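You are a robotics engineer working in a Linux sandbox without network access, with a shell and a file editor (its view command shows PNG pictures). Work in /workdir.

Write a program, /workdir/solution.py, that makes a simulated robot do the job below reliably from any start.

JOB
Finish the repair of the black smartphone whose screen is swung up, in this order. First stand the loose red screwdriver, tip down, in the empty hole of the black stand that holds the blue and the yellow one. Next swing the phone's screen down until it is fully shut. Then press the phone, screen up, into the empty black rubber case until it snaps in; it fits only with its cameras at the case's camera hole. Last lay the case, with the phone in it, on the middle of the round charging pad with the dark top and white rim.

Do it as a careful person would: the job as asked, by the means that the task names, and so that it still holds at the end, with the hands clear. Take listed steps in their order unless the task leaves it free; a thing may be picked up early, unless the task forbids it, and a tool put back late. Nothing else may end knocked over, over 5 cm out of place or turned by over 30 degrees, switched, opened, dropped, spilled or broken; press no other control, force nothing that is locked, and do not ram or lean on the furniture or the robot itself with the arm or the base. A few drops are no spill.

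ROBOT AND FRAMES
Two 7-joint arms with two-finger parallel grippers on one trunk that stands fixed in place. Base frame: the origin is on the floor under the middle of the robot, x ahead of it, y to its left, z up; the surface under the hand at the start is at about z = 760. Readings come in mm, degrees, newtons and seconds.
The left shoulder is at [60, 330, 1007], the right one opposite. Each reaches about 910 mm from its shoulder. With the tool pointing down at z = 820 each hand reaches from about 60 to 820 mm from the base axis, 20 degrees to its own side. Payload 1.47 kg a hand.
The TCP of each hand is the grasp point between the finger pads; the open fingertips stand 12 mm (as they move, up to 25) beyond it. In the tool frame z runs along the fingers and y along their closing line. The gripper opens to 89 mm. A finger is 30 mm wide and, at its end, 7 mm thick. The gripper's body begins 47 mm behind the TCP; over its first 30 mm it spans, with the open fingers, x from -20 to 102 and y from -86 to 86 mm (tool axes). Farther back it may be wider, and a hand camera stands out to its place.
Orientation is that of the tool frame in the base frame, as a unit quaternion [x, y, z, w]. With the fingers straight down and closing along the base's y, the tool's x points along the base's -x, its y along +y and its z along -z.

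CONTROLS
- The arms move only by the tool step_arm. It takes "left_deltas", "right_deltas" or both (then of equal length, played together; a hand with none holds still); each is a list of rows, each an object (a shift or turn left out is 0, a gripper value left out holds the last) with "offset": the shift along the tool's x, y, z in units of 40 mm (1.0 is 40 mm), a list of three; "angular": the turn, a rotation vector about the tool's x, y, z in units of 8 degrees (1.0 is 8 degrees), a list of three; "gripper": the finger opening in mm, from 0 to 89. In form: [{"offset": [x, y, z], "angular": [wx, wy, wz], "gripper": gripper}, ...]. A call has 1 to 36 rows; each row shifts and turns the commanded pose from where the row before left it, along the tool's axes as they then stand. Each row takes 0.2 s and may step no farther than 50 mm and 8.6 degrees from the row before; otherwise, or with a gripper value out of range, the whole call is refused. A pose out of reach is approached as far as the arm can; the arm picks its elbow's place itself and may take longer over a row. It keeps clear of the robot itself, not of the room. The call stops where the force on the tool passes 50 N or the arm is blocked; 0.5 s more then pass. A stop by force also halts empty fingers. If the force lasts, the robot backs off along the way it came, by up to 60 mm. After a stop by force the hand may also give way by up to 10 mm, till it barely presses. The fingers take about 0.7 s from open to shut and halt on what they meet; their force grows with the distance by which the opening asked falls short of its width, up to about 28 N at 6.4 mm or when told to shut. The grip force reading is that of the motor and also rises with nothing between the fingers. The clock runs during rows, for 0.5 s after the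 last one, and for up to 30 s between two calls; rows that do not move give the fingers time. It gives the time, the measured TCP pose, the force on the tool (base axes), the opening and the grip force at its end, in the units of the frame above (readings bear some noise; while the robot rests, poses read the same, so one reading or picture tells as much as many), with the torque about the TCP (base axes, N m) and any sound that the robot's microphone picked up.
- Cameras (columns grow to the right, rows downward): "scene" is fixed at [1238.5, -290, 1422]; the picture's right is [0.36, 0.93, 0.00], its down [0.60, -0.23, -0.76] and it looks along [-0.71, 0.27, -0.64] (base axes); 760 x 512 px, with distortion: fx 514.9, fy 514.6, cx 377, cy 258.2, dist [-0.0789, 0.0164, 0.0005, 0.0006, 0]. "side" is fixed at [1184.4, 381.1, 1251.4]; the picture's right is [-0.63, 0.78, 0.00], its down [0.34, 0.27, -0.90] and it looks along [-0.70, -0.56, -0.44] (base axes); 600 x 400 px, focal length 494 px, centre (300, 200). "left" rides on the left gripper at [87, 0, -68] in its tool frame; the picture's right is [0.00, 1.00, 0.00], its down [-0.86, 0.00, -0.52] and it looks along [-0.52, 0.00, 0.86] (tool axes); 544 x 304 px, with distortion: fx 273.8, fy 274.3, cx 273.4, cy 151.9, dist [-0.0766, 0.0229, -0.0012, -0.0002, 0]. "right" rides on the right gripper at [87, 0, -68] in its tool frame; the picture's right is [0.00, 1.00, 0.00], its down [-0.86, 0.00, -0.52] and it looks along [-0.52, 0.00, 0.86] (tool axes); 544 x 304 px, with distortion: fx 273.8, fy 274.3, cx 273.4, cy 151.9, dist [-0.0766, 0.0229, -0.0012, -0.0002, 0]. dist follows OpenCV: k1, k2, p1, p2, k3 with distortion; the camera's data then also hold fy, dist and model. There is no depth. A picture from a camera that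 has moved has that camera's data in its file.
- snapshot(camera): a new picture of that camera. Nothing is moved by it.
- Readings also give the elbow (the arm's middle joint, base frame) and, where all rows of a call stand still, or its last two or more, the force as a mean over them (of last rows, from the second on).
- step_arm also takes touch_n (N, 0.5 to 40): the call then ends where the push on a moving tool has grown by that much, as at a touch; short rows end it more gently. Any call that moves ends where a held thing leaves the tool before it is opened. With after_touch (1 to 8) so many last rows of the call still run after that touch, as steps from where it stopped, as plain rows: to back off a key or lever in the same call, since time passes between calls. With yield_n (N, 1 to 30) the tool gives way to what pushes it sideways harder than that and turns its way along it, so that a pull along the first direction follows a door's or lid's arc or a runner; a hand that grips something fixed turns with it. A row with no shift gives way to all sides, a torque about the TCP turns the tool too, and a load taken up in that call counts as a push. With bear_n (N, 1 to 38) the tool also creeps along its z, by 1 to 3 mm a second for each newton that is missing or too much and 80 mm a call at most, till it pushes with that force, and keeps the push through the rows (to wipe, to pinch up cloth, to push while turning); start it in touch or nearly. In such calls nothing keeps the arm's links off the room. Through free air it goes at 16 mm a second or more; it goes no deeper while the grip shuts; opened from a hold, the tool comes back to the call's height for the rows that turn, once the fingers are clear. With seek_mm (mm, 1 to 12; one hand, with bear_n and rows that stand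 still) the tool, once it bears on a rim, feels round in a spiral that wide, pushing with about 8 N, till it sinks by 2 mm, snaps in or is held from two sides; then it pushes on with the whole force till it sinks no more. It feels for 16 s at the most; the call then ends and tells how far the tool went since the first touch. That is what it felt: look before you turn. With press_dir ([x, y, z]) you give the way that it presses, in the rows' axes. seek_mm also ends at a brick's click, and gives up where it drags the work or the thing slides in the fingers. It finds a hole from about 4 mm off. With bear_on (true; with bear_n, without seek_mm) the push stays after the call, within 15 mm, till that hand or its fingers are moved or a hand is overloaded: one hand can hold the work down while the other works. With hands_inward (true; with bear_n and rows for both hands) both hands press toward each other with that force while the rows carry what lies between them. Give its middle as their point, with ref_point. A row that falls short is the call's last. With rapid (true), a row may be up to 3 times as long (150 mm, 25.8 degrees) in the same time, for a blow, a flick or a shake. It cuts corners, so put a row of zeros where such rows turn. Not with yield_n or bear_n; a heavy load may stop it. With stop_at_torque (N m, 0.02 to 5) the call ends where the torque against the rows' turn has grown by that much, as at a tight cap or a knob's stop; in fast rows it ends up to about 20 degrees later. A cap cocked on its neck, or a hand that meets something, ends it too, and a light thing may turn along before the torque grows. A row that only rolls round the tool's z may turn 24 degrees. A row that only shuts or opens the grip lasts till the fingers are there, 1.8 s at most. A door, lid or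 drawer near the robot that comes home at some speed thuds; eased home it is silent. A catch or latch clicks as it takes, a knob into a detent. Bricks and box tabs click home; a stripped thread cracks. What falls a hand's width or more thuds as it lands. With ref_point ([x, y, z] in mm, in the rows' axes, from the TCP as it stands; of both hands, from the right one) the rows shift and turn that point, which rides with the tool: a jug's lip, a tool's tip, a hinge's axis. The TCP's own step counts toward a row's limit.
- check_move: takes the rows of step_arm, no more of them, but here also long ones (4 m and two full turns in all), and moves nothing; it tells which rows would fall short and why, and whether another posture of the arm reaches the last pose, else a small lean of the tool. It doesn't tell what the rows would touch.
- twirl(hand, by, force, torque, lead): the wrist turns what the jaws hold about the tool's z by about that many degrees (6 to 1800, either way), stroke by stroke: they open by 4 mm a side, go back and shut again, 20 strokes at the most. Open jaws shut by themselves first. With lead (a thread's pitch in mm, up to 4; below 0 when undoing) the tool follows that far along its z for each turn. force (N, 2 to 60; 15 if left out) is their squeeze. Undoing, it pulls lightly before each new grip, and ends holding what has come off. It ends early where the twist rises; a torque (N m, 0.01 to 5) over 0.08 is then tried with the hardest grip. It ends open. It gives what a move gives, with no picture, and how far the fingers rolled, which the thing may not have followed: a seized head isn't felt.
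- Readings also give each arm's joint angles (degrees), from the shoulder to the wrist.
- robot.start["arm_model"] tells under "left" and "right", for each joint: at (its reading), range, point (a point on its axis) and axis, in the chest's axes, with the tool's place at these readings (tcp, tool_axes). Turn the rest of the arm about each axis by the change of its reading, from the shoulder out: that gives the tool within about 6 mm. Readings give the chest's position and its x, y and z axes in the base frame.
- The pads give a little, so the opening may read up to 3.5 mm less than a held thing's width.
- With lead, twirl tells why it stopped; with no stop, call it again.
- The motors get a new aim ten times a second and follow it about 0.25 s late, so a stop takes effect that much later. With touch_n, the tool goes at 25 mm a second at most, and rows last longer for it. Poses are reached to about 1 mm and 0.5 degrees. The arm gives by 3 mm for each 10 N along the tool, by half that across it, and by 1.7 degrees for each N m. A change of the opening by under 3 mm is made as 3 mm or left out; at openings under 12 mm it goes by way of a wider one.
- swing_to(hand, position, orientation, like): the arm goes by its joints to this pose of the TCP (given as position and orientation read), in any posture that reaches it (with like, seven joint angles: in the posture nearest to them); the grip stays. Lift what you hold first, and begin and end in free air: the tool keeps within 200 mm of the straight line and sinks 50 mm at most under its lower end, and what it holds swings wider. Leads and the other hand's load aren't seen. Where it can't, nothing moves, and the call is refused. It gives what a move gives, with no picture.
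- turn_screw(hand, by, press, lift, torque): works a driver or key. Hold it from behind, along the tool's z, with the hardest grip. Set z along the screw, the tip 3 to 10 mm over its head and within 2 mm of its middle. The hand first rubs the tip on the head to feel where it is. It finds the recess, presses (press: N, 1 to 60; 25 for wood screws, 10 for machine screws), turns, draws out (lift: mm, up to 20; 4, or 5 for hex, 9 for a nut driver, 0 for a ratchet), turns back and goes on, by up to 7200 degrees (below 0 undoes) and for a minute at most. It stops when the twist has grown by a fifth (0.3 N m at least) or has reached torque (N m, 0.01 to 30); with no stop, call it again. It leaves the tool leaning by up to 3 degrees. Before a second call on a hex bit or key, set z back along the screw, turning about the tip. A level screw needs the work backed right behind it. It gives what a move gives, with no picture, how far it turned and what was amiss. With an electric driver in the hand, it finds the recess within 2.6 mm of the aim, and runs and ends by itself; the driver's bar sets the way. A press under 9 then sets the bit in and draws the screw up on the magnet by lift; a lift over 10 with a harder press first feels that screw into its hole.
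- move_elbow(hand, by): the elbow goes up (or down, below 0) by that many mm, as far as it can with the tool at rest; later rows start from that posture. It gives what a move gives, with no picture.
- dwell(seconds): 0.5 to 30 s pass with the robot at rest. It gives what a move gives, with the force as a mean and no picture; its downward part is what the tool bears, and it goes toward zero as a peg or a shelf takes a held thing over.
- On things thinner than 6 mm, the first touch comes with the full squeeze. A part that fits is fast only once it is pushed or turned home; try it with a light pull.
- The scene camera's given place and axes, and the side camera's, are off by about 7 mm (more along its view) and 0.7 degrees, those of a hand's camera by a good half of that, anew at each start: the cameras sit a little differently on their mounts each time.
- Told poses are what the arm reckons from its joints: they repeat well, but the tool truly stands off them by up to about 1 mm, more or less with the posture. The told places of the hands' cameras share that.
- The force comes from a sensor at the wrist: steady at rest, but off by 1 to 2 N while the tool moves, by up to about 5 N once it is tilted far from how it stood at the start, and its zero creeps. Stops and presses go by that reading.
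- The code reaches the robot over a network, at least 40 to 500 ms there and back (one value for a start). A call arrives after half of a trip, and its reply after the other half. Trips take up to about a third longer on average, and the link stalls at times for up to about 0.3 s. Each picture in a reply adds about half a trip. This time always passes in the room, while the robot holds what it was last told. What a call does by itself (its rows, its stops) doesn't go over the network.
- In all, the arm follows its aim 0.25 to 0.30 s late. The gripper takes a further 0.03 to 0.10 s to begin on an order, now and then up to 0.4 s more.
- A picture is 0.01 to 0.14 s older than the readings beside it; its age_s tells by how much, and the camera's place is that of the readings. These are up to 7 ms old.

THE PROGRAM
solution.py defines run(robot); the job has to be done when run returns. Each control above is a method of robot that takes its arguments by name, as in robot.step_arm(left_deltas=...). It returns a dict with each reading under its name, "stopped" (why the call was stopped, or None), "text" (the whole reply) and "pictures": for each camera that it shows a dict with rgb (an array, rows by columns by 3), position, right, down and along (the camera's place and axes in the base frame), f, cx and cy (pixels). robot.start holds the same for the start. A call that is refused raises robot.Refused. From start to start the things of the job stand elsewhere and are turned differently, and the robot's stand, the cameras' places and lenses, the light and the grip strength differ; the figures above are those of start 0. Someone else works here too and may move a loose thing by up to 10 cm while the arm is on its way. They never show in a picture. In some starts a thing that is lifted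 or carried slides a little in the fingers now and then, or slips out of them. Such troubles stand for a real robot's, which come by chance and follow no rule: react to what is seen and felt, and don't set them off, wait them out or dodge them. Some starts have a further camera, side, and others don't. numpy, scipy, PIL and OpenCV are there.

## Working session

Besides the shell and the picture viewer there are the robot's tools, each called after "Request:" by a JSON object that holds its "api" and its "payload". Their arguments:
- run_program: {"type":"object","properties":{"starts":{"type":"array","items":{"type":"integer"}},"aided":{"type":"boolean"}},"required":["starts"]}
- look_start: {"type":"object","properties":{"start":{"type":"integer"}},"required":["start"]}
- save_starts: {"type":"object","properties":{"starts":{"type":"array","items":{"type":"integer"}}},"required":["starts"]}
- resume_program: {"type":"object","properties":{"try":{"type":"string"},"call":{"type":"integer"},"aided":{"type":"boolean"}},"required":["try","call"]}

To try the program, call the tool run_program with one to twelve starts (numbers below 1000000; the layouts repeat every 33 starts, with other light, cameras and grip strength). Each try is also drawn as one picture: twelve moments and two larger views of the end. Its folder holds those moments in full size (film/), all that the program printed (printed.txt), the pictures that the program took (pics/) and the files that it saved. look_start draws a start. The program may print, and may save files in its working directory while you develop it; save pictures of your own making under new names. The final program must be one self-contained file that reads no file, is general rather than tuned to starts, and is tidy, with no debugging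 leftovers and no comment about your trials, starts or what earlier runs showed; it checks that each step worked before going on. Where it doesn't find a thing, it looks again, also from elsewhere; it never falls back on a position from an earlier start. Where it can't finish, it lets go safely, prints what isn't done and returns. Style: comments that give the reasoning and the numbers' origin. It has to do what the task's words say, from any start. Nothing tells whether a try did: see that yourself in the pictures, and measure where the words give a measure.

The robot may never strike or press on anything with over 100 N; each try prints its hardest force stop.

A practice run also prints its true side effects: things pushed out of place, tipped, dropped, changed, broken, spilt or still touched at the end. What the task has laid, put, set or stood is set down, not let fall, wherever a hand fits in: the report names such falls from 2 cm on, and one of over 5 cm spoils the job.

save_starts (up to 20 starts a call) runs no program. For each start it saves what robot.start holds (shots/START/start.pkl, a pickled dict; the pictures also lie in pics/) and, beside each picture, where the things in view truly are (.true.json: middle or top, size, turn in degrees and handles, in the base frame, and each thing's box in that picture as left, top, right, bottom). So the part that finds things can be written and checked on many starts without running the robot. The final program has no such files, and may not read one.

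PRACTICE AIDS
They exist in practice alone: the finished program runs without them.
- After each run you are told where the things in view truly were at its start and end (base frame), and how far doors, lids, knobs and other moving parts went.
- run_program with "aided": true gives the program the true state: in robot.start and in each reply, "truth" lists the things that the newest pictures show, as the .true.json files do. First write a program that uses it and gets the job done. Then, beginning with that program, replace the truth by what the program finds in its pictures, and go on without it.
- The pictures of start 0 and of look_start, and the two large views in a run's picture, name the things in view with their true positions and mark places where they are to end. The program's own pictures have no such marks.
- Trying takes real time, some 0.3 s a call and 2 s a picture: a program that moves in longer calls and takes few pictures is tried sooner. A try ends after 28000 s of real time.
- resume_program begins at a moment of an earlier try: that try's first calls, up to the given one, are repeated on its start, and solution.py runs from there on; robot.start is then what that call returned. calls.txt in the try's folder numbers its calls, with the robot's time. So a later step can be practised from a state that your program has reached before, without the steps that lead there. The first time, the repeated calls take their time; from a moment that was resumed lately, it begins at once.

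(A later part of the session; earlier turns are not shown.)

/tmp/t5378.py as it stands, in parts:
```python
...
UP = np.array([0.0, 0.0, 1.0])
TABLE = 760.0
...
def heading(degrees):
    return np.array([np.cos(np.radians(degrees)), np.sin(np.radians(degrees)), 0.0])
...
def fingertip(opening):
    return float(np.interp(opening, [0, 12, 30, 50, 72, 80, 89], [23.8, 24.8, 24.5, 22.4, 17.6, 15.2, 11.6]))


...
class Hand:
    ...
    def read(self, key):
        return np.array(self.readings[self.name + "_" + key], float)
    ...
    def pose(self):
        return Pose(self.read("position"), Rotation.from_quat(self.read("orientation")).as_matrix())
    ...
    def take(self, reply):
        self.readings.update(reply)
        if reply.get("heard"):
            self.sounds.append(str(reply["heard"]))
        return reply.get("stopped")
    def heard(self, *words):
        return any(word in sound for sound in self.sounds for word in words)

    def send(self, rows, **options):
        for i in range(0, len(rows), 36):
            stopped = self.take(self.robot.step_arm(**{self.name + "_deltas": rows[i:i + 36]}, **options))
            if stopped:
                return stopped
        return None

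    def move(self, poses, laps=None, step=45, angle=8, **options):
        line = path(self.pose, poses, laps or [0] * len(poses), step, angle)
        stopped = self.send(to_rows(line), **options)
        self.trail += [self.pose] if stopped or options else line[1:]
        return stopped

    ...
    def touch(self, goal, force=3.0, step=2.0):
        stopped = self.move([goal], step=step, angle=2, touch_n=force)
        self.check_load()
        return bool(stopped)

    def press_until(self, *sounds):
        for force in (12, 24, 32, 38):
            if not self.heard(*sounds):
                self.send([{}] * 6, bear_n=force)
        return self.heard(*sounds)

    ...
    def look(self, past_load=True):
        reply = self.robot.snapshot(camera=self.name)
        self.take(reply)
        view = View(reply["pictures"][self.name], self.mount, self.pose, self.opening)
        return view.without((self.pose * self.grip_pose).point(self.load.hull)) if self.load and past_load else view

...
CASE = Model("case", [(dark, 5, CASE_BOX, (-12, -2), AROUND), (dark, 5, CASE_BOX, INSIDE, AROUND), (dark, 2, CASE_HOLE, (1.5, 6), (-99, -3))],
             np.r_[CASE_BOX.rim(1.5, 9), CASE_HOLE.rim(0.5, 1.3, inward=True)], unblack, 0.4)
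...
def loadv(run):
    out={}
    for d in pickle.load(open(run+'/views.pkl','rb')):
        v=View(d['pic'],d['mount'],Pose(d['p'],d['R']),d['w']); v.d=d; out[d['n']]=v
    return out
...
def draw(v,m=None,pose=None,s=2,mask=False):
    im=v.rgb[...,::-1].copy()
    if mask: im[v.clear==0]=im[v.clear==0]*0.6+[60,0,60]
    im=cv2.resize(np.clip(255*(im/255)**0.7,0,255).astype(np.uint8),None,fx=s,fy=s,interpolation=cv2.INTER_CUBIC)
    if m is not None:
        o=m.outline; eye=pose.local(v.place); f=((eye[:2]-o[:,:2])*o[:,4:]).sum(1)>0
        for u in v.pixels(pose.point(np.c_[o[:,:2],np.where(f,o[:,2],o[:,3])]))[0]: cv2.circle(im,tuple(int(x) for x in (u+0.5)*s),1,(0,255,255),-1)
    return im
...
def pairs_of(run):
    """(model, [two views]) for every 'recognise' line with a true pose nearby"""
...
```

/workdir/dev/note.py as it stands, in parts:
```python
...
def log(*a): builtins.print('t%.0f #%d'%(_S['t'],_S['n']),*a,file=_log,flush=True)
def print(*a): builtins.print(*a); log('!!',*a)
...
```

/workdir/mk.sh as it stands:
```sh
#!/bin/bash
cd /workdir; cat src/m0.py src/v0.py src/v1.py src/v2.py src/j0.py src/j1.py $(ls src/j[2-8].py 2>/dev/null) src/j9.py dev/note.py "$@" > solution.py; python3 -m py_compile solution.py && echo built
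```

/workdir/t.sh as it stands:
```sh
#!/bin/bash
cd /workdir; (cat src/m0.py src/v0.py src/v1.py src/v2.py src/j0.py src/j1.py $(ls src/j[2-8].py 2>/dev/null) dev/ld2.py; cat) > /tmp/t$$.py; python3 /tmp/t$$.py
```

```bash
cd /workdir && ls runs/028_start7 runs/028_start7/film; cat runs/028_start7/printed.txt | head -30; ./t.sh <<'EOF'
for r in ('028_start7','028_start0','028_start2'):
    V=loadv('runs/'+r)
    for n,v in V.items():
        t=v.d['truth']
        if n>100 and 'black smartphone' in t: print(r,n,v.d['hand'],{k:(t[k].get('centre'),t[k]['yaw'],t[k].get('tilt')) for k in ('black smartphone','black phone case') if k in t})
EOF
```

```text
runs/028_start7:
calls.txt
film
film.png
log.txt
pics
printed.txt
solution.py
views.pkl

runs/028_start7/film:
00_0s.png
01_24s.png
02_56s.png
03_80s.png
04_109s.png
05_143s.png
06_187s.png
07_235s.png
08_294s.png
09_346s.png
10_432s.png
11_526s.png
Trying to stand the red screwdriver in its hole: the red screwdriver is not where it was.
Trying to press the phone into its case: the shut phone slipped out of the fingers.
Trying to press the phone into its case: the shut phone slipped out of the fingers.
Trying to press the phone into its case: the phone doesn't snap in.
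Trying to lay the case on the charging pad: the phone in its case slipped out of the fingers.
028_start7 103 left {'black smartphone': ([542.0, 47.0, 763.0], -143.0, 0), 'black phone case': ([367.0, -104.0, 765.0], 135.0, 0)}
028_start7 105 left {'black smartphone': ([542.0, 47.0, 763.0], -143.0, 0), 'black phone case': ([367.0, -104.0, 765.0], 135.0, 0)}
028_start7 110 left {'black smartphone': ([542.0, 47.0, 763.0], -143.0, 0), 'black phone case': ([367.0, -104.0, 765.0], 135.0, 0)}
028_start7 112 left {'black smartphone': ([542.0, 47.0, 763.0], -143.0, 0), 'black phone case': ([367.0, -104.0, 765.0], 135.0, 0)}
028_start7 115 left {'black smartphone': ([542.0, 47.0, 763.0], -143.0, 0), 'black phone case': ([367.0, -104.0, 765.0], 135.0, 0)}
028_start7 121 right {'black smartphone': ([542.0, 47.0, 763.0], -143.0, 0), 'black phone case': ([367.0, -104.0, 765.0], 135.0, 0)}
028_start7 123 right {'black smartphone': ([542.0, 47.0, 763.0], -143.0, 0), 'black phone case': ([367.0, -104.0, 765.0], 135.0, 0)}
028_start7 127 left {'black smartphone': ([542.0, 47.0, 763.0], -143.0, 0), 'black phone case': ([367.0, -104.0, 765.0], 135.0, 0)}
028_start7 129 left {'black smartphone': ([542.0, 47.0, 763.0], -143.0, 0), 'black phone case': ([367.0, -104.0, 765.0], 135.0, 0)}
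028_start7 134 left {'black smartphone': ([542.0, 47.0, 763.0], -143.0, 0), 'black phone case': ([367.0, -104.0, 765.0], 135.0, 0)}
028_start7 136 left {'black smartphone': ([542.0, 47.0, 763.0], -143.0, 0), 'black phone case': ([367.0, -104.0, 765.0], 135.0, 0)}
028_start7 139 left {'black smartphone': ([541.0, 49.0, 763.0], -143.0, 0), 'black phone case': ([367.0, -104.0, 765.0], 135.0, 0)}
028_start7 145 right {'black smartphone': ([544.0, 43.0, 763.0], -143.0, 0), 'black phone case': ([367.0, -104.0, 765.0], 135.0, 0)}
028_start7 147 right {'black smartphone': ([544.0, 43.0, 763.0], -143.0, 0), 'black phone case': ([367.0, -104.0, 765.0], 135.0, 0)}
028_start7 151 left {'black smartphone': ([544.0, 43.0, 763.0], -143.0, 0), 'black phone case': ([367.0, -104.0, 765.0], 135.0, 0)}
028_start7 153 left {'black smartphone': ([544.0, 43.0, 763.0], -143.0, 0), 'black phone case': ([367.0, -104.0, 765.0], 135.0, 0)}
028_start7 159 right {'black smartphone': ([544.0, 43.0, 763.0], -143.0, 0), 'black phone case': ([367.0, -104.0, 765.0], 135.0, 0)}
028_start7 161 right {'black smartphone': ([544.0, 43.0, 763.0], -143.0, 0), 'black phone case': ([367.0, -104.0, 765.0], 135.0, 0)}
028_start7 164 right {'black smartphone': ([544.0, 44.0, 763.0], -143.0, 0), 'black phone case': ([367.0, -104.0, 765.0], 135.0, 0)}
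028_start7 167 right {'black smartphone': ([382.0, -68.0, 793.0], 135.0, 0), 'black phone case': ([367.0, -104.0, 765.0], 135.0, 0)}
028_start7 169 right {'black smartphone': ([332.0, -118.0, 793.0], 135.0, 0), 'black phone case': ([367.0, -104.0, 765.0], 135.0, 0)}
028_start7 170 right {'black smartphone': ([332.0, -118.0, 793.0], 135.0, 0), 'black phone case': ([367.0, -104.0, 765.0], 135.0, 0)}
028_start7 178 right {'black smartphone': ([382.0, -67.0, 793.0], 135.0, 0), 'black phone case': ([367.0, -104.0, 765.0], 135.0, 0)}
028_start7 180 right {'black smartphone': ([330.0, -118.0, 793.0], 135.0, 0), 'black phone case': ([367.0, -104.0, 765.0], 135.0, 0)}
028_start7 181 right {'black smartphone': ([331.0, -118.0, 793.0], 135.0, 0), 'black phone case': ([367.0, -104.0, 765.0], 135.0, 0)}
028_start7 246 right {'black smartphone': ([369.0, -100.0, 768.0], 134.0, 3), 'black phone case': ([369.0, -102.0, 765.0], 134.0, 0)}
028_start7 248 right {'black smartphone': ([369.0, -100.0, 768.0], 134.0, 3), 'black phone case': ([369.0, -102.0, 765.0], 134.0, 0)}
028_start7 250 right {'black smartphone': ([369.0, -100.0, 768.0], 134.0, 3), 'black phone case': ([369.0, -102.0, 765.0], 134.0, 0)}
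028_start7 252 right {'black smartphone': ([369.0, -100.0, 768.0], 134.0, 3), 'black phone case': ([369.0, -102.0, 765.0], 134.0, 0)}
028_start7 267 right {'black smartphone': ([369.0, -102.0, 765.0], 134.0, 0), 'black phone case': ([369.0, -102.0, 765.0], 134.0, 0)}
028_start7 269 right {'black smartphone': ([369.0, -102.0, 765.0], 134.0, 0), 'black phone case': ([369.0, -102.0, 765.0], 134.0, 0)}
028_start7 271 right {'black smartphone': ([369.0, -102.0, 765.0], 134.0, 0), 'black phone case': ([369.0, -102.0, 765.0], 134.0, 0)}
028_start7 273 right {'black smartphone': ([369.0, -102.0, 765.0], 134.0, 0), 'black phone case': ([369.0, -102.0, 765.0], 134.0, 0)}
028_start7 275 right {'black smartphone': ([369.0, -102.0, 765.0], 134.0, 0), 'black phone case': ([369.0, -102.0, 765.0], 134.0, 0)}
028_start7 277 right {'black smartphone': ([369.0, -102.0, 765.0], 134.0, 0), 'black phone case': ([369.0, -102.0, 765.0], 134.0, 0)}
028_start7 279 right {'black smartphone': ([369.0, -102.0, 765.0], 134.0, 0), 'black phone case': ([369.0, -102.0, 765.0], 134.0, 0)}
028_start7 284 right {'black smartphone': ([369.0, -102.0, 765.0], 134.0, 0), 'black phone case': ([369.0, -102.0, 765.0], 134.0, 0)}
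028_start7 286 right {'black smartphone': ([369.0, -102.0, 765.0], 134.0, 0), 'black phone case': ([369.0, -102.0, 765.0], 134.0, 0)}
028_start7 295 right {'black smartphone': ([551.0, -162.0, 775.0], 47.0, 9), 'black phone case': ([551.0, -162.0, 775.0], 47.0, 9)}
028_start7 297 right {'black smartphone': ([551.0, -162.0, 775.0], 47.0, 9), 'black phone case': ([551.0, -162.0, 775.0], 47.0, 9)}
028_start7 302 right {'black smartphone': ([551.0, -162.0, 775.0], 47.0, 9), 'black phone case': ([551.0, -162.0, 775.0], 47.0, 9)}
028_start7 304 right {'black smartphone': ([551.0, -162.0, 775.0], 47.0, 9), 'black phone case': ([551.0, -162.0, 775.0], 47.0, 9)}
028_start7 309 right {'black smartphone': ([583.0, -190.0, 817.0], 24.0, 1), 'black phone case': ([583.0, -190.0, 817.0], 24.0, 1)}
028_start7 316 right {'black smartphone': ([641.0, -251.0, 774.0], 24.0, 1), 'black phone case': ([641.0, -251.0, 775.0], 24.0, 1)}
028_start7 318 right {'black smartphone': ([641.0, -251.0, 774.0], 24.0, 1), 'black phone case': ([641.0, -251.0, 775.0], 24.0, 1)}
028_start0 108 left {'black smartphone': ([453.0, -29.0, 793.0], -94.0, 0), 'black phone case': ([418.0, -40.0, 765.0], -94.0, 0)}
028_start0 110 left {'black smartphone': ([381.0, -23.0, 793.0], -94.0, 0), 'black phone case': ([418.0, -40.0, 765.0], -94.0, 0)}
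028_start0 111 left {'black smartphone': ([381.0, -23.0, 793.0], -94.0, 0), 'black phone case': ([418.0, -40.0, 765.0], -94.0, 0)}
028_start0 127 right {'black smartphone': ([418.0, -40.0, 765.0], -94.0, 0), 'black phone case': ([418.0, -40.0, 765.0], -94.0, 0)}
028_start0 129 right {'black smartphone': ([418.0, -40.0, 765.0], -94.0, 0), 'black phone case': ([418.0, -40.0, 765.0], -94.0, 0)}
028_start0 131 right {'black smartphone': ([418.0, -40.0, 765.0], -94.0, 0), 'black phone case': ([418.0, -40.0, 765.0], -94.0, 0)}
028_start0 133 right {'black smartphone': ([418.0, -40.0, 765.0], -94.0, 0), 'black phone case': ([418.0, -40.0, 765.0], -94.0, 0)}
028_start0 135 right {'black smartphone': ([418.0, -40.0, 765.0], -94.0, 0), 'black phone case': ([418.0, -40.0, 765.0], -94.0, 0)}
028_start0 137 right {'black smartphone': ([418.0, -40.0, 765.0], -94.0, 0), 'black phone case': ([418.0, -40.0, 765.0], -94.0, 0)}
028_start0 139 right {'black smartphone': ([418.0, -40.0, 765.0], -94.0, 0), 'black phone case': ([418.0, -40.0, 765.0], -94.0, 0)}
028_start0 144 right {'black smartphone': ([418.0, -40.0, 765.0], -94.0, 0), 'black phone case': ([418.0, -40.0, 765.0], -94.0, 0)}
028_start0 146 right {'black smartphone': ([418.0, -40.0, 765.0], -94.0, 0), 'black phone case': ([418.0, -40.0, 765.0], -94.0, 0)}
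028_start0 151 right {'black smartphone': ([756.0, -216.0, 804.0], 84.0, 2), 'black phone case': ([756.0, -216.0, 804.0], 84.0, 2)}
028_start0 161 right {'black smartphone': ([687.0, -219.0, 774.0], 84.0, 1), 'black phone case': ([687.0, -219.0, 775.0], 84.0, 1)}
028_start0 163 right {'black smartphone': ([687.0, -219.0, 774.0], 84.0, 1), 'black phone case': ([687.0, -219.0, 775.0], 84.0, 1)}
028_start0 165 right {'black smartphone': ([687.0, -219.0, 774.0], 84.0, 1), 'black phone case': ([687.0, -219.0, 775.0], 84.0, 1)}
028_start0 167 right {'black smartphone': ([687.0, -219.0, 774.0], 84.0, 1), 'black phone case': ([687.0, -219.0, 775.0], 84.0, 1)}
028_start0 172 right {'black smartphone': ([687.0, -219.0, 774.0], 84.0, 1), 'black phone case': ([687.0, -219.0, 775.0], 84.0, 1)}
028_start0 174 right {'black smartphone': ([687.0, -219.0, 774.0], 84.0, 1), 'black phone case': ([687.0, -219.0, 775.0], 84.0, 1)}
028_start0 184 right {'black smartphone': ([678.0, -217.0, 774.0], 84.0, 1), 'black phone case': ([678.0, -217.0, 775.0], 84.0, 1)}
028_start0 186 right {'black smartphone': ([678.0, -217.0, 774.0], 84.0, 1), 'black phone case': ([678.0, -217.0, 775.0], 84.0, 1)}
028_start2 106 left {'black smartphone': ([467.0, -53.0, 792.0], 54.0, 0), 'black phone case': ([448.0, -19.0, 765.0], 54.0, 0)}
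028_start2 108 left {'black smartphone': ([410.0, -12.0, 793.0], 54.0, 0), 'black phone case': ([448.0, -19.0, 765.0], 54.0, 0)}
028_start2 109 left {'black smartphone': ([410.0, -12.0, 793.0], 54.0, 0), 'black phone case': ([448.0, -19.0, 765.0], 54.0, 0)}
028_start2 125 right {'black smartphone': ([448.0, -19.0, 765.0], 54.0, 0), 'black phone case': ([448.0, -19.0, 765.0], 54.0, 0)}
028_start2 127 right {'black smartphone': ([448.0, -19.0, 765.0], 54.0, 0), 'black phone case': ([448.0, -19.0, 765.0], 54.0, 0)}
028_start2 129 right {'black smartphone': ([448.0, -19.0, 765.0], 54.0, 0), 'black phone case': ([448.0, -19.0, 765.0], 54.0, 0)}
028_start2 131 right {'black smartphone': ([448.0, -19.0, 765.0], 54.0, 0), 'black phone case': ([448.0, -19.0, 765.0], 54.0, 0)}
028_start2 133 right {'black smartphone': ([448.0, -19.0, 765.0], 54.0, 0), 'black phone case': ([448.0, -19.0, 765.0], 54.0, 0)}
028_start2 135 right {'black smartphone': ([448.0, -19.0, 765.0], 54.0, 0), 'black phone case': ([448.0, -19.0, 765.0], 54.0, 0)}
028_start2 137 right {'black smartphone': ([448.0, -19.0, 765.0], 54.0, 0), 'black phone case': ([448.0, -19.0, 765.0], 54.0, 0)}
028_start2 142 right {'black smartphone': ([448.0, -19.0, 765.0], 54.0, 0), 'black phone case': ([448.0, -19.0, 765.0], 54.0, 0)}
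028_start2 144 right {'black smartphone': ([448.0, -19.0, 765.0], 54.0, 0), 'black phone case': ([448.0, -19.0, 765.0], 54.0, 0)}
028_start2 149 right {'black smartphone': ([753.0, -256.0, 808.0], 84.0, 0), 'black phone case': ([753.0, -256.0, 808.0], 84.0, 0)}
028_start2 156 right {'black smartphone': ([677.0, -217.0, 774.0], 84.0, 1), 'black phone case': ([677.0, -217.0, 775.0], 84.0, 1)}
028_start2 158 right {'black smartphone': ([677.0, -217.0, 774.0], 84.0, 1), 'black phone case': ([677.0, -217.0, 775.0], 84.0, 1)}
```

```bash
cd /workdir && cat dev/x_snap.py; sed -i 's/^CAL=.*/CAL=[6.5,0.1]/' src/v0.py; grep -h -E " (rise|top|pressed) " runs/02[458]_*/log.txt | sed -E 's/shut phone \[[^]]*\] yaw [-0-9.]+//' | cut -c1-130
```

```text
def _run(robot):
    readings=dict(robot.start); hand=Hand(robot,'left',readings)
    base=hand.pose
    def T():
        hand.look(); a=_T['black smartphone'] if 'black smartphone' in _T else {}; b=_T.get('black phone case',{})
        R=turn(UP,b.get('yaw',0)); s=_T.get('phone screen',{})
        return (np.array(a.get('centre',[0,0,0]))-b.get('centre',0))@R, a.get('tilt'), a.get('yaw',0)-b.get('yaw',0)
    for off in OFFS:
        p=base+base.R@[off[0],off[1],0]
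        hand.go(p); hand.touch(p+-10*UP,2.5,step=1.5); g=hand.pose
        log('off',off,'touch',g.p[2]-base.p[2],T())
        hand.release(); hand.go(g+35*UP,step=20); log('released',T(),hand.sounds)
        hand.set_opening(20)
        c=Pose(g.p,g.R).at_height(TABLE+fingertip(20)); hand.go(c+24*UP); hand.touch(c+6*UP,step=1.5)
        log('top',hand.pose.p[2]-c.p[2],hand.sounds)
        for f in (12,24,38):
            if hand.heard('snap'): break
            hand.send([{}]*6,bear_n=f); log('  press',f,hand.pose.p[2]-c.p[2],hand.sounds)
        hand.go(g+35*UP); log('after',T())
        if hand.heard('snap'): break
        hand.set_opening(89); hand.go(g+1*UP,step=10); hand.send([{'gripper':0}]); log('regrasp',hand.opening); hand.go(p)
OFFS=[(0,9),(0,6.5),(0,5),(0,4),(0,3)]
t126 #67 screen pressed  7.9 ['click'] [0.  0.  0.5]
t173 #101 rise  ERR [-1.4  0.4 -0.2] -0.2 tilt 1/-1 8.8 [-0.4 -0.2 -1.2]
t192 #110 top  ERR [-2.2  2.3 -2. ] -0.3 tilt 0/0 9.63
t192 #110 pressed  ERR [-2.2  2.3 -2. ] -0.3 tilt 0/0 9.63 ['snap'] [ 0.3 -0.4  0.9]
t181 #85 screen pressed  9.6 ['click'] [-0.4 -0.1  0.6]
t244 #119 rise  ERR [ 0.  -0.4 -0.1] 0.2 tilt 0/0 9.9 [-0.6  0.3 -0.1]
t262 #127 top  ERR [ 0.6 -0.7 -9. ] 0.1 tilt 0/0 18.63
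t268 #129 pressed  ERR [ 0.6  2.3 -2. ] -0.9 tilt 0/0 9.43 ['snap'] [-2.   3.1 17.2]
t162 #90 screen pressed  10.8 ['click'] [-0.5 -0.3  0.3]
t213 #126 rise  ERR [ 1.8  0.7 -0.2] 0.2 tilt 0/-0 [-0.2  0.2  9.8]
t220 #131 top  ERR [ 2.  -0.5 -2. ] 0.2 tilt 0/0 11.23
t220 #131 pressed  ERR [ 2.  -0.5 -2. ] 0.2 tilt 0/0 11.23 ['snap'] [-0.4  0.3  0.4]
t261 #151 way  (np.float64(1.006487868707734), 0, -3, 0, 0, 0, array([18.5, 18.5,  9.5]), 0) right cord top 32.0 bottle 90.72 60.3
t122 #67 screen pressed  8.5 ['click'] [ 0.1 -0.1  0.2]
t174 #101 rise  ERR [-1.8 -1.9  0.3] -1.0 tilt 0/0 [-0.1  0.2  7.3]
t181 #106 top  ERR [-1.7 -1.  -2. ] -1.2 tilt 0/0 9.63
t181 #106 pressed  ERR [-1.7 -1.  -2. ] -1.2 tilt 0/0 9.63 ['snap'] [0.5 0.  0.7]
t221 #126 way  (np.float64(5.513918006746499), 174, -39, 0, 108, 0, array([15.9,  8.1,  2.9]), 0) right cord top 38.99 bottle 73.2
t243 #142 way  (np.float64(5.513918006746499), 174, -39, 0, 108, 0, array([15.9,  8.1,  2.9]), 0) right cord top 38.99 bottle 73.2
t130 #67 screen pressed  8.6 ['click'] [-0.3 -0.3  0.3]
t177 #99 rise  ERR [-0.9  1.4  0.2] -0.2 tilt 0/-0 [0.3 0.3 8.2]
t185 #104 top  ERR [-1.2  2.1 -2. ] -0.1 tilt 0/0 10.13
t185 #104 pressed  ERR [-1.2  2.1 -2. ] -0.1 tilt 0/0 10.13 ['snap'] [-0.1 -0.3  0.8]
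t233 #126 way  (np.float64(20.327917169607527), 252, -51, -6, 30, -24, array([10.3, -5. ,  4.8]), 180) right cord top 29.99 bottle
t321 #189 screen pressed  8.4 ['click'] [0.7 0.1 0.3]
t362 #221 rise  ERR [ 0.1  0.3 -0.1] -0.0 tilt 0/-0 [0.6 0.2 7.9]
t369 #226 top  ERR [-0.5  0.1 -2. ] 0.1 tilt 0/0 10.03
t369 #226 pressed  ERR [-0.5  0.1 -2. ] 0.1 tilt 0/0 10.03 ['snap'] [0.4 0.2 0.9]
t407 #245 way  (np.float64(2.6512090992080855), 246, -15, 0, 84, 0, array([15.2,  6.6,  9.1]), 0) left cord top 45.0 bottle 59.75 
t131 #70 screen pressed  8.6 ['click'] [-6.   2.8 13.8]
t186 #106 rise  ERR [ 1.3 -0.7 -0.4] 0.3 tilt 0/0 [-0.  -0.1  9.6]
t197 #117 rise  ERR [ 1.4 -0.  -0.2] 0.2 tilt 0/-0 [-0.1  0.7  8.8]
t205 #122 top  ERR [ 0.6 -1.7 -2. ] 0.5 tilt 0/0 10.13 ['click', 'snap']
t205 #122 pressed  ERR [ 0.6 -1.7 -2. ] 0.5 tilt 0/0 10.13 ['click', 'snap'] [-0.2  0.   1.2]
t122 #69 screen pressed  9.3 ['click'] [ 0.7  0.1 -0.2]
t176 #104 rise  ERR [1.1 1.6 0.3] 0.6 tilt 1/-0 [-0.2 -0.1  9.3]
t186 #115 rise  ERR [2.2 2.1 0.2] 0.6 tilt 0/0 [ 0.  -0.1  9.2]
t193 #120 top  ERR [ 1.2  1.2 -2. ] 0.4 tilt 0/0 9.83 ['click', 'snap']
t193 #120 pressed  ERR [ 1.2  1.2 -2. ] 0.4 tilt 0/0 9.83 ['click', 'snap'] [0.1 0.2 0. ]
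t140 #71 screen pressed  8.4 ['click'] [-4.   1.8 11.9]
t158 #96 screen pressed  8.6 ['click'] [0.4 0.1 1. ]
t153 #70 screen pressed  8.4 ['click'] [-5.1  2.7 12. ]
t168 #92 screen pressed  9.0 ['click'] [ 0.1 -0.2  0.2]
t301 #176 rise  ERR [ 0.7 -0.5  0.2] -0.4 tilt 1/0 [-0.1  0.5  9.2]
t311 #186 rise  ERR [ 1.7 -0.7 -0.6] -0.5 tilt 0/-0 [-0.2  0.2  8.4]
t317 #191 top  ERR [ 0.9 -0.9 -5. ] 0.5 tilt 3/0 14.73 []
t326 #195 pressed  ERR [ 0.9 -0.9 -5. ] -0.5 tilt 3/0 13.53 [] [-7.4 -7.2 38.4]
t342 #206 top  ERR [ 0.9 -0.9 -5. ] -0.5 tilt 3/0 14.63 []
t350 #210 pressed  ERR [ 0.9 -0.9 -5. ] -0.5 tilt 3/0 13.93 [] [-8.4 -7.2 38.4]
t366 #221 top  ERR [-0.1 -1.9 -5. ] -0.5 tilt 3/0 12.43 []
t375 #225 pressed  ERR [-0.1 -1.9 -5. ] -0.5 tilt 3/0 11.43 [] [-8.6 -6.4 39.4]
t390 #236 top  ERR [-0.1 -1.9 -5. ] 0.5 tilt 3/0 16.63 []
t398 #240 pressed  ERR [-1.1 -2.9 -5. ] 0.5 tilt 3/0 15.53 [] [-5.6 -6.6 38.2]
t428 #259 top  ERR [-1.1 -2.9 -5. ] 0.5 tilt 3/0 15.03 ['click']
t433 #262 pressed  ERR [-1.1 -0.9 -2. ] 0.5 tilt 0/0 10.73 ['click', 'snap'] [-1.7  0.7  2.7]
```

```bash
cd /workdir && cat > dev/x_wig.py <<'EOF'
MODE='spiral'
def _run(robot):
    readings=dict(robot.start); hand=Hand(robot,'right',readings)
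    def T():
        a=_T.get('black smartphone',{}); b=_T.get('black phone case',{})
        return a.get('centre'), a.get('tilt'), a.get('yaw'), b.get('centre'), b.get('yaw')
    def st(tag): log(tag,hand.pose.p-base.p,round(hand.pose.p[2]-fingertip(20)-TABLE,1),hand.read('force'),hand.sounds,T())
    base=hand.pose; st('start')
    hand.touch(base+-19*UP,step=1.5); st('touch')
    if MODE=='seek':
        r=robot.step_arm(right_deltas=[{}]*6,bear_n=24,seek_mm=5); hand.take(r); log(r['text'][:600]); st('seek')
    else:
        for force,rad in ((6,2),(6,3.5),(12,3.5),(20,4)):
            if hand.heard('snap'): break
            pts=[np.zeros(3)]+[rad*heading(a) for a in range(0,361,45)]+[np.zeros(3)]
            rows=[{'offset':((b-a)/40).tolist()} for a,b in zip(pts,pts[1:])]
            s=hand.send([{}]*2+rows,bear_n=force); st('wiggle %s %s %s'%(force,rad,s))
    hand.press_until('snap'); st('pressed')
    hand.move([base+40*UP]); hand.look(); st('end')
EOF
./mk.sh dev/x_wig.py
```

```text
built
```

Request:
{"api": "resume_program", "payload": {"try": "028_start7", "call": 190, "aided": true}}

```text
start 7: the program ran to its end; ended at 340 s after 11 calls; force stops 0; side effects: none; picture: runs/029_start7/film.png
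truly, at the start (base frame, mm): red precision screwdriver middle [608.0, 170.0, 766.0], turned -135.0 degrees; front driver stand hole top [440.0, -213.0, 764.0], turned -135.0 degrees; phone screen middle [565.0, 17.0, 804.0], turned to 95.0 degrees (shut 0.0, open 115.0); black phone case middle [367.0, -104.0, 765.0], turned 135.0 degrees; charging pad top [641.0, -253.0, 770.0], turned -148.0 degrees; blue precision screwdriver middle [463.0, -233.0, 819.0], turned -135.0 degrees; yellow precision screwdriver middle [483.0, -253.0, 819.0], turned -135.0 degrees; black driver stand middle [460.0, -233.0, 781.0], turned -135.0 degrees; case side button middle [359.0, -151.0, 765.0], slid to -0.0 (shut 0.0, open 1.0); black speaker module middle [525.0, -122.0, 772.0], turned 163.0 degrees; red phone battery middle [521.0, -119.0, 768.0], turned -139.0 degrees; opened phone middle [528.0, -127.0, 767.0], turned -139.0 degrees; flat screen pouch middle [529.0, -126.0, 762.0], turned -134.0 degrees; grey loudspeaker middle [544.0, -191.0, 763.0], turned -135.0 degrees; clear zip bag middle [564.0, -198.0, 765.0], its own corners [[517.0, -145.0, 774.0], [494.0, -215.0, 768.0], [611.0, -252.0, 761.0], [634.0, -182.0, 762.0]], 100% lying open; black sub board middle [579.0, -169.0, 762.0], turned -135.0 degrees
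truly, at the end (base frame, mm): red precision screwdriver middle [444.0, -215.0, 818.0], turned -154.0 degrees; front driver stand hole top [440.0, -213.0, 764.0], turned -135.0 degrees; phone screen middle [367.0, -102.0, 772.0], turned to -0.0 degrees (shut 0.0, open 115.0); black phone case middle [367.0, -104.0, 765.0], turned 135.0 degrees; charging pad top [641.0, -253.0, 770.0], turned -148.0 degrees; battery connector middle [344.0, -105.0, 770.0], turned to 0.0 degrees (shut 0.0, open 45.0); black smartphone middle [367.0, -102.0, 768.0], turned 135.0 degrees; screen connector middle [359.0, -121.0, 769.0], turned to 0.0 degrees (shut 0.0, open 45.0); black phone battery middle [371.0, -94.0, 769.0], turned 135.0 degrees; case side button middle [359.0, -151.0, 765.0], slid to -0.0 (shut 0.0, open 1.0); blue precision screwdriver middle [463.0, -233.0, 819.0], turned -135.0 degrees; black driver stand middle [460.0, -233.0, 781.0], turned -135.0 degrees; red phone battery middle [521.0, -119.0, 768.0], turned -139.0 degrees; black speaker module middle [525.0, -122.0, 772.0], turned 163.0 degrees; flat screen pouch middle [529.0, -126.0, 762.0], turned -134.0 degrees; opened phone middle [528.0, -127.0, 767.0], turned -139.0 degrees
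truly, parts that move: phone screen turns from 0 (shut) to 115 (open) degrees: 95 at the start, -0 to 95 on the way, -0 at the end; case side button slides from 0 (shut) to 1 (open) mm: -0 at the start, -0 to -0 on the way, -0 at the end; screen connector turns from 0 (shut) to 45 (open) degrees: 0 at the start, 0 to 0 on the way, 0 at the end; battery connector turns from 0 (shut) to 45 (open) degrees: 0 at the start, 0 to 0 on the way, 0 at the end; right mouse button slides from 0 (shut) to 1 (open) mm: -0 at the start, -0 to -0 on the way, -0 at the end; left mouse button slides from 0 (shut) to 1 (open) mm: -0 at the start, -0 to -0 on the way, -0 at the end
```

```bash
cd /workdir && cat runs/029_start7/log.txt
```

```text
t315 #0 start [0. 0. 0.] 23.3 [-0.7  0.   0.2] [] ([367.0, -102.0, 768.0], 3, 134.0, [367.0, -104.0, 765.0], 135.0)
t317 #1 touch [ 0.8  0.4 -8.7] 14.6 [0.  0.2 1. ] [] ([367.0, -102.0, 768.0], 3, 134.0, [367.0, -104.0, 765.0], 135.0)
t320 #2 wiggle 6 2 None [ 1.8  0.7 -8.9] 14.4 [ 1.2 -2.   5.9] [] ([367.0, -102.0, 768.0], 3, 134.0, [367.0, -104.0, 765.0], 135.0)
t324 #3 wiggle 6 3.5 None [ 1.2  0.2 -9.1] 14.2 [-0.9 -3.2  7.7] [] ([367.0, -102.0, 768.0], 3, 135.0, [367.0, -104.0, 765.0], 135.0)
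t327 #4 wiggle 12 3.5 None [ 3.4  0.6 -9.1] 14.2 [1.5 0.  9.1] [] ([367.0, -102.0, 768.0], 3, 135.0, [367.0, -104.0, 765.0], 135.0)
t330 #5 wiggle 20 4 None [ 4.6  2.  -9.6] 13.7 [-0.6 -3.2 20.7] [] ([367.0, -102.0, 768.0], 3, 135.0, [367.0, -104.0, 765.0], 135.0)
t338 #9 pressed [ 5.7  2.9 -9.8] 13.5 [-5.8 -6.8 37.9] [] ([367.0, -102.0, 768.0], 3, 135.0, [367.0, -104.0, 765.0], 135.0)
t340 #10    STOP stopped in row 2 (right hand): the held thing left the tool; the commanded pose is now the measured 
t340 #11 end [-5.9 -2.5 22. ] 45.3 [-0.4  0.3 -0.2] [] ([367.0, -102.0, 768.0], 3, 135.0, [367.0, -104.0, 765.0], 135.0)
t340 #11 end, real 52 s
```

```bash
cd /workdir && cat > dev/x_slip.py <<'EOF'
def _run(robot):
    readings=dict(robot.start); hand=Hand(robot,'left',readings)
    def T():
        a=_T.get('black smartphone',{})
        return a.get('centre'), a.get('tilt'), a.get('yaw')
    def st(tag): log(tag,hand.pose.p,hand.opening,hand.read('grasp_force'),hand.read('force'),hand.read('ft_torque')*100,hand.sounds,T())
    st('start')
    for i in range(14):
        s=hand.move([hand.pose+4*UP]); st(s)
    hand.look()
EOF
./mk.sh dev/x_slip.py
```

```text
built
```

Request:
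{"api": "resume_program", "payload": {"try": "028_start7", "call": 115, "aided": true}}

```text
start 7: the program ran to its end; ended at 220 s after 15 calls; force stops 0; side effects: none; picture: runs/030_start7/film.png
truly, at the start (base frame, mm): red precision screwdriver middle [608.0, 170.0, 766.0], turned -135.0 degrees; front driver stand hole top [440.0, -213.0, 764.0], turned -135.0 degrees; phone screen middle [565.0, 17.0, 804.0], turned to 95.0 degrees (shut 0.0, open 115.0); black phone case middle [367.0, -104.0, 765.0], turned 135.0 degrees; charging pad top [641.0, -253.0, 770.0], turned -148.0 degrees; blue precision screwdriver middle [463.0, -233.0, 819.0], turned -135.0 degrees; yellow precision screwdriver middle [483.0, -253.0, 819.0], turned -135.0 degrees; black driver stand middle [460.0, -233.0, 781.0], turned -135.0 degrees; case side button middle [359.0, -151.0, 765.0], slid to -0.0 (shut 0.0, open 1.0); black speaker module middle [525.0, -122.0, 772.0], turned 163.0 degrees; red phone battery middle [521.0, -119.0, 768.0], turned -139.0 degrees; opened phone middle [528.0, -127.0, 767.0], turned -139.0 degrees; flat screen pouch middle [529.0, -126.0, 762.0], turned -134.0 degrees; grey loudspeaker middle [544.0, -191.0, 763.0], turned -135.0 degrees; clear zip bag middle [564.0, -198.0, 765.0], its own corners [[517.0, -145.0, 774.0], [494.0, -215.0, 768.0], [611.0, -252.0, 761.0], [634.0, -182.0, 762.0]], 100% lying open; black sub board middle [579.0, -169.0, 762.0], turned -135.0 degrees
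truly, at the end (base frame, mm): red precision screwdriver middle [444.0, -215.0, 818.0], turned -154.0 degrees; front driver stand hole top [440.0, -213.0, 764.0], turned -135.0 degrees; phone screen middle [542.0, 47.0, 767.0], turned to -0.0 degrees (shut 0.0, open 115.0); black phone case middle [367.0, -104.0, 765.0], turned 135.0 degrees; charging pad top [641.0, -253.0, 770.0], turned -148.0 degrees; black phone battery middle [535.0, 52.0, 763.0], turned -143.0 degrees; black smartphone middle [542.0, 47.0, 763.0], turned -143.0 degrees; silver bubble pouch middle [655.0, 0.0, 761.0], turned -133.0 degrees; masking tape piece middle [664.0, -25.0, 777.0], turned -135.0 degrees; navy screen pouch middle [668.0, -10.0, 766.0], turned -133.0 degrees; taped screen pouch middle [671.0, -20.0, 773.0], turned -134.0 degrees; masking tape piece middle [681.0, -10.0, 777.0], turned -135.0 degrees; masking tape piece middle [671.0, -37.0, 777.0], turned -135.0 degrees; red phone battery middle [521.0, -119.0, 768.0], turned -139.0 degrees; black speaker module middle [525.0, -122.0, 772.0], turned 163.0 degrees; flat screen pouch middle [529.0, -126.0, 762.0], turned -134.0 degrees
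truly, parts that move: phone screen turns from 0 (shut) to 115 (open) degrees: 95 at the start, -0 to 95 on the way, -0 at the end; case side button slides from 0 (shut) to 1 (open) mm: -0 at the start, -0 to -0 on the way, -0 at the end; screen connector turns from 0 (shut) to 45 (open) degrees: 0 at the start, 0 to 0 on the way, 0 at the end; battery connector turns from 0 (shut) to 45 (open) degrees: 0 at the start, 0 to 0 on the way, 0 at the end; right mouse button slides from 0 (shut) to 1 (open) mm: -0 at the start, -0 to -0 on the way, -0 at the end; left mouse button slides from 0 (shut) to 1 (open) mm: -0 at the start, -0 to -0 on the way, -0 at the end
```

```bash
cd /workdir && cat runs/030_start7/log.txt; grep -h -B3 "slipped" runs/02[0-8]_*/log.txt | grep -E "STOP|slipped" | cut -c1-140
```

```text
t208 #0 start [542.5  47.2 780.9] 71.8 27.8 [-0.1  0.  -0.1] [ 1. -5.  1.] [] ([542.0, 47.0, 763.0], 0, -143.0)
t208 #1 None [542.5  47.  784. ] 71.8 27.8 [ 0.  -0.1 -1.9] [1. 0. 1.] [] ([542.0, 47.0, 766.0], 0, -143.0)
t209 #2 None [542.5  46.9 788.3] 71.8 27.7 [-0.2  0.1 -2. ] [-2. -1.  1.] [] ([542.0, 47.0, 771.0], 0, -143.0)
t210 #3 None [542.6  46.9 792.8] 71.8 27.6 [ 0.  -0.2 -1.9] [2. 0. 0.] [] ([542.0, 47.0, 775.0], 0, -143.0)
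t211 #4 None [542.9  46.9 796.4] 71.8 27.4 [ 0.1 -0.2 -1.9] [1. 3. 1.] [] ([542.0, 47.0, 779.0], 0, -143.0)
t212 #5 None [543.   46.7 801.4] 70.3 2.0 [ 0.2 -0.1 -0.1] [1. 4. 1.] [] ([542.0, 47.0, 763.0], 0, -143.0)
t213 #6    STOP stopped in row 1 (left hand): the held thing left the tool; the commanded pose is now the measured o
t213 #6 stopped in row 1 (left hand): the held thing left the tool; the commanded pose is now the measured one [543.   46.7 801.4] 0.0 15.8 [ 0.2 -0.3 -0.1] [4. 4. 0.] [] ([542.0, 47.0, 763.0], 0, -143.0)
t214 #7 None [543.1  46.6 806. ] 0.0 22.0 [ 0.1 -0.2 -0.2] [2. 3. 0.] [] ([542.0, 47.0, 763.0], 0, -143.0)
t214 #8 None [543.1  46.7 809.1] 0.0 22.0 [ 0.   0.  -0.2] [-1.  2.  0.] [] ([542.0, 47.0, 763.0], 0, -143.0)
t215 #9 None [543.1  46.4 813.6] 0.0 21.6 [ 0.1 -0.1 -0.2] [1. 2. 0.] [] ([542.0, 47.0, 763.0], 0, -143.0)
t216 #10 None [543.3  46.5 817.6] 0.0 21.9 [-0.1 -0.2 -0.2] [ 2. -1.  0.] [] ([542.0, 47.0, 763.0], 0, -143.0)
t217 #11 None [542.8  46.4 821.5] 0.0 21.3 [ 0.1 -0.3 -0.2] [4. 2. 0.] [] ([542.0, 47.0, 763.0], 0, -143.0)
t218 #12 None [542.8  46.5 825.6] 0.0 21.9 [ 0.1 -0.3 -0.3] [3. 2. 1.] [] ([542.0, 47.0, 763.0], 0, -143.0)
t219 #13 None [543.6  46.6 829.7] 0.0 21.4 [ 0.1 -0.2 -0.1] [2. 2. 2.] [] ([542.0, 47.0, 763.0], 0, -143.0)
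t220 #14 None [543.   46.8 833.2] 0.0 21.8 [ 0.1 -0.1 -0.4] [1. 4. 1.] [] ([542.0, 47.0, 763.0], 0, -143.0)
t220 #15 end, real 19 s
t80 #53    STOP stopped in row 26 (left hand): the held thing left the tool; the commanded pose is now the measured 
t80 #53 !! Trying to stand the red screwdriver in its hole: the red screwdriver slipped out of the fingers.
t84 #64    STOP stopped in row 3 (left hand): the held thing left the tool; the commanded pose is now the measured o
t84 #64 !! Trying to stand the red screwdriver in its hole: the red screwdriver slipped out of the fingers.
t390 #227    STOP stopped in row 5 (right hand): the held thing left the tool; the commanded pose is now the measured 
t390 #227 !! Trying to lay the case on the charging pad: the phone in its case slipped out of the fingers.
t229 #133    STOP stopped in row 5 (right hand): the held thing left the tool; the commanded pose is now the measured 
t229 #133 !! Trying to lay the case on the charging pad: the phone in its case slipped out of the fingers.
t61 #40    STOP stopped in row 4 (left hand): the held thing left the tool; the commanded pose is now the measured o
t61 #40 !! Trying to stand the red screwdriver in its hole: the red screwdriver slipped out of the fingers.
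t196 #94    STOP stopped in row 6 (left hand): the held thing left the tool; the commanded pose is now the measured o
t196 #94 !! Trying to press the phone into its case: the shut phone slipped out of the fingers.
t209 #116    STOP stopped in row 4 (left hand): the held thing left the tool; the commanded pose is now the measured o
t209 #116 !! Trying to press the phone into its case: the shut phone slipped out of the fingers.
t248 #140    STOP stopped in row 4 (left hand): the held thing left the tool; the commanded pose is now the measured o
t248 #140 !! Trying to press the phone into its case: the shut phone slipped out of the fingers.
t482 #290    STOP stopped in row 15 (right hand): the held thing left the tool; the commanded pose is now the measured
t482 #290 !! Trying to lay the case on the charging pad: the phone in its case slipped out of the fingers.
```

```bash
cd /workdir && grep -E "recognise case|guess case" runs/028_start4/log.txt | cut -c1-150 | head -20; echo; grep -h -E "recognise" runs/02[0-8]_*/log.txt | python3 -c "
import sys,re,collections,numpy as np
D=collections.defaultdict(list)
for l in sys.stdin:
    m=re.match(r't\d+ #(\d+) recognise (.*?) \[(.*?)\] yaw (\S+) ERR \[(.*?)\].* (\S+) (\S+)$',l.strip())
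    if m:
        e=np.array(m[5].split(),float); D[m[2],np.hypot(*e[:2])<8].append(round(float(m[6])*float(m[7]),2))
for k in sorted(D): print(k,sorted(D[k])[:14] if k[1] else sorted(D[k])[::-1][:14])
"; ./t.sh <<'EOF'
V,P=pairs_of('runs/028_start4')
ims=[]
for m,vs,p,n in P:
    if m is CASE:
        ims=[draw(v,None,None,1.5 and 2) for v in vs]; break
cv2.imwrite('v/a.png',np.vstack(ims))
EOF
```

```text
t143 #73 guess case [322.5 -50.  760. ] yaw 140.0 ERR [ 2.5 -1.  -2. ] 3.0 tilt 0/0 0.61 0.61
t143 #73 guess case [507.5  82.5 760. ] yaw 40.0 ERR [187.5 131.5  -2. ] -97.0 tilt 0/0 0.34 0.18
t143 #73 guess case [770.  177.5 760. ] yaw 44.0 ERR [450.  226.5  -2. ] -93.0 tilt 0/0 0.32 0.22
t158 #79 recognise case [320.4 -49.3 760. ] yaw 137.1 ERR [ 0.4 -0.3 -2. ] 0.1 tilt 0/-0 2 0.4 0.94
t172 #88 recognise case [765.3 171.  760. ] yaw -132.1 ERR [445.3 220.   -2. ] 90.9 tilt 0/0 2 0.29 0.47
t184 #92 recognise case [535.1 103.2 760. ] yaw 37.2 ERR [215.1 152.2  -2. ] -99.8 tilt 0/0 2 0.42 0.4
t215 #110 guess case [320. -50. 760.] yaw 136.0 ERR [ 0. -1. -2.] -1.0 tilt 0/0 0.58 0.55
t215 #110 guess case [527.5  97.5 760. ] yaw 40.0 ERR [207.5 146.5  -2. ] -97.0 tilt 0/0 0.42 0.16
t215 #110 guess case [485.   62.5 760. ] yaw -140.0 ERR [165.  111.5  -2. ] 83.0 tilt 0/0 0.38 0.13
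t226 #114 recognise case [320.4 -49.3 760. ] yaw 137.2 ERR [ 0.4 -0.3 -2. ] 0.2 tilt 0/-0 2 0.43 0.93
t265 #135 recognise case [320.3 -49.3 760. ] yaw 137.2 ERR [ 0.3 -0.3 -2. ] 0.2 tilt 0/-0 2 0.45 0.93
t298 #153 recognise case [320.5 -49.4 760. ] yaw 137.2 ERR [ 0.5 -0.4 -2. ] 0.2 tilt 0/-0 2 0.43 0.92
t337 #175 recognise case [320.5 -49.4 760. ] yaw 137.2 ERR [ 0.5 -0.4 -2. ] 0.2 tilt 0/-0 2 0.46 0.93
t374 #196 recognise case [320.5 -49.3 760. ] yaw 137.2 ERR [ 0.5 -0.3 -2. ] 0.2 tilt 0/-0 2 0.4 0.91
t413 #217 recognise case [320.5 -49.3 760. ] yaw 137.2 ERR [ 0.5 -0.3 -2. ] 0.2 tilt 0/-0 2 0.41 0.93

('case', np.False_) [0.17, 0.14, 0.07, 0.07, 0.06, 0.06, 0.06, 0.05, 0.04, 0.04, 0.03, 0.02, 0.02, 0.02]
('case', np.True_) [0.08, 0.15, 0.32, 0.33, 0.33, 0.33, 0.36, 0.37, 0.38, 0.38, 0.4, 0.4, 0.42, 0.43]
('charging pad', np.True_) [0.56, 0.6, 0.6, 0.61, 0.61, 0.62, 0.63, 0.64, 0.64, 0.7, 0.7, 0.71, 0.72]
('driver stand', np.False_) [0.14, 0.12, 0.04]
('driver stand', np.True_) [0.13, 0.29, 0.32, 0.33, 0.34, 0.34, 0.35, 0.35, 0.37, 0.37, 0.38, 0.39, 0.4, 0.41]
('open phone', np.False_) [0.07, 0.05, 0.04, 0.04]
('open phone', np.True_) [0.24, 0.28, 0.32, 0.33, 0.34, 0.35, 0.36, 0.36, 0.36, 0.36, 0.4, 0.42, 0.44, 0.45]
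('phone in its case', np.True_) [0.37, 0.5, 0.59, 0.61, 0.66, 0.68, 0.7, 0.71, 0.72, 0.73, 0.73, 0.73, 0.73, 0.74]
('red screwdriver', np.False_) [0.2, 0.16, 0.15, 0.15, 0.14, 0.14, 0.14, 0.13, 0.13, 0.13, 0.03]
('red screwdriver', np.True_) [0.7, 0.7, 0.71, 0.72, 0.72, 0.74, 0.75, 0.75, 0.75, 0.75, 0.75, 0.76, 0.77, 0.77]
('shut phone', np.False_) [0.22]
('shut phone', np.True_) [0.32, 0.34, 0.36, 0.45, 0.45, 0.47, 0.56, 0.63, 0.75, 0.79, 0.8, 0.82, 0.85, 0.86]
```

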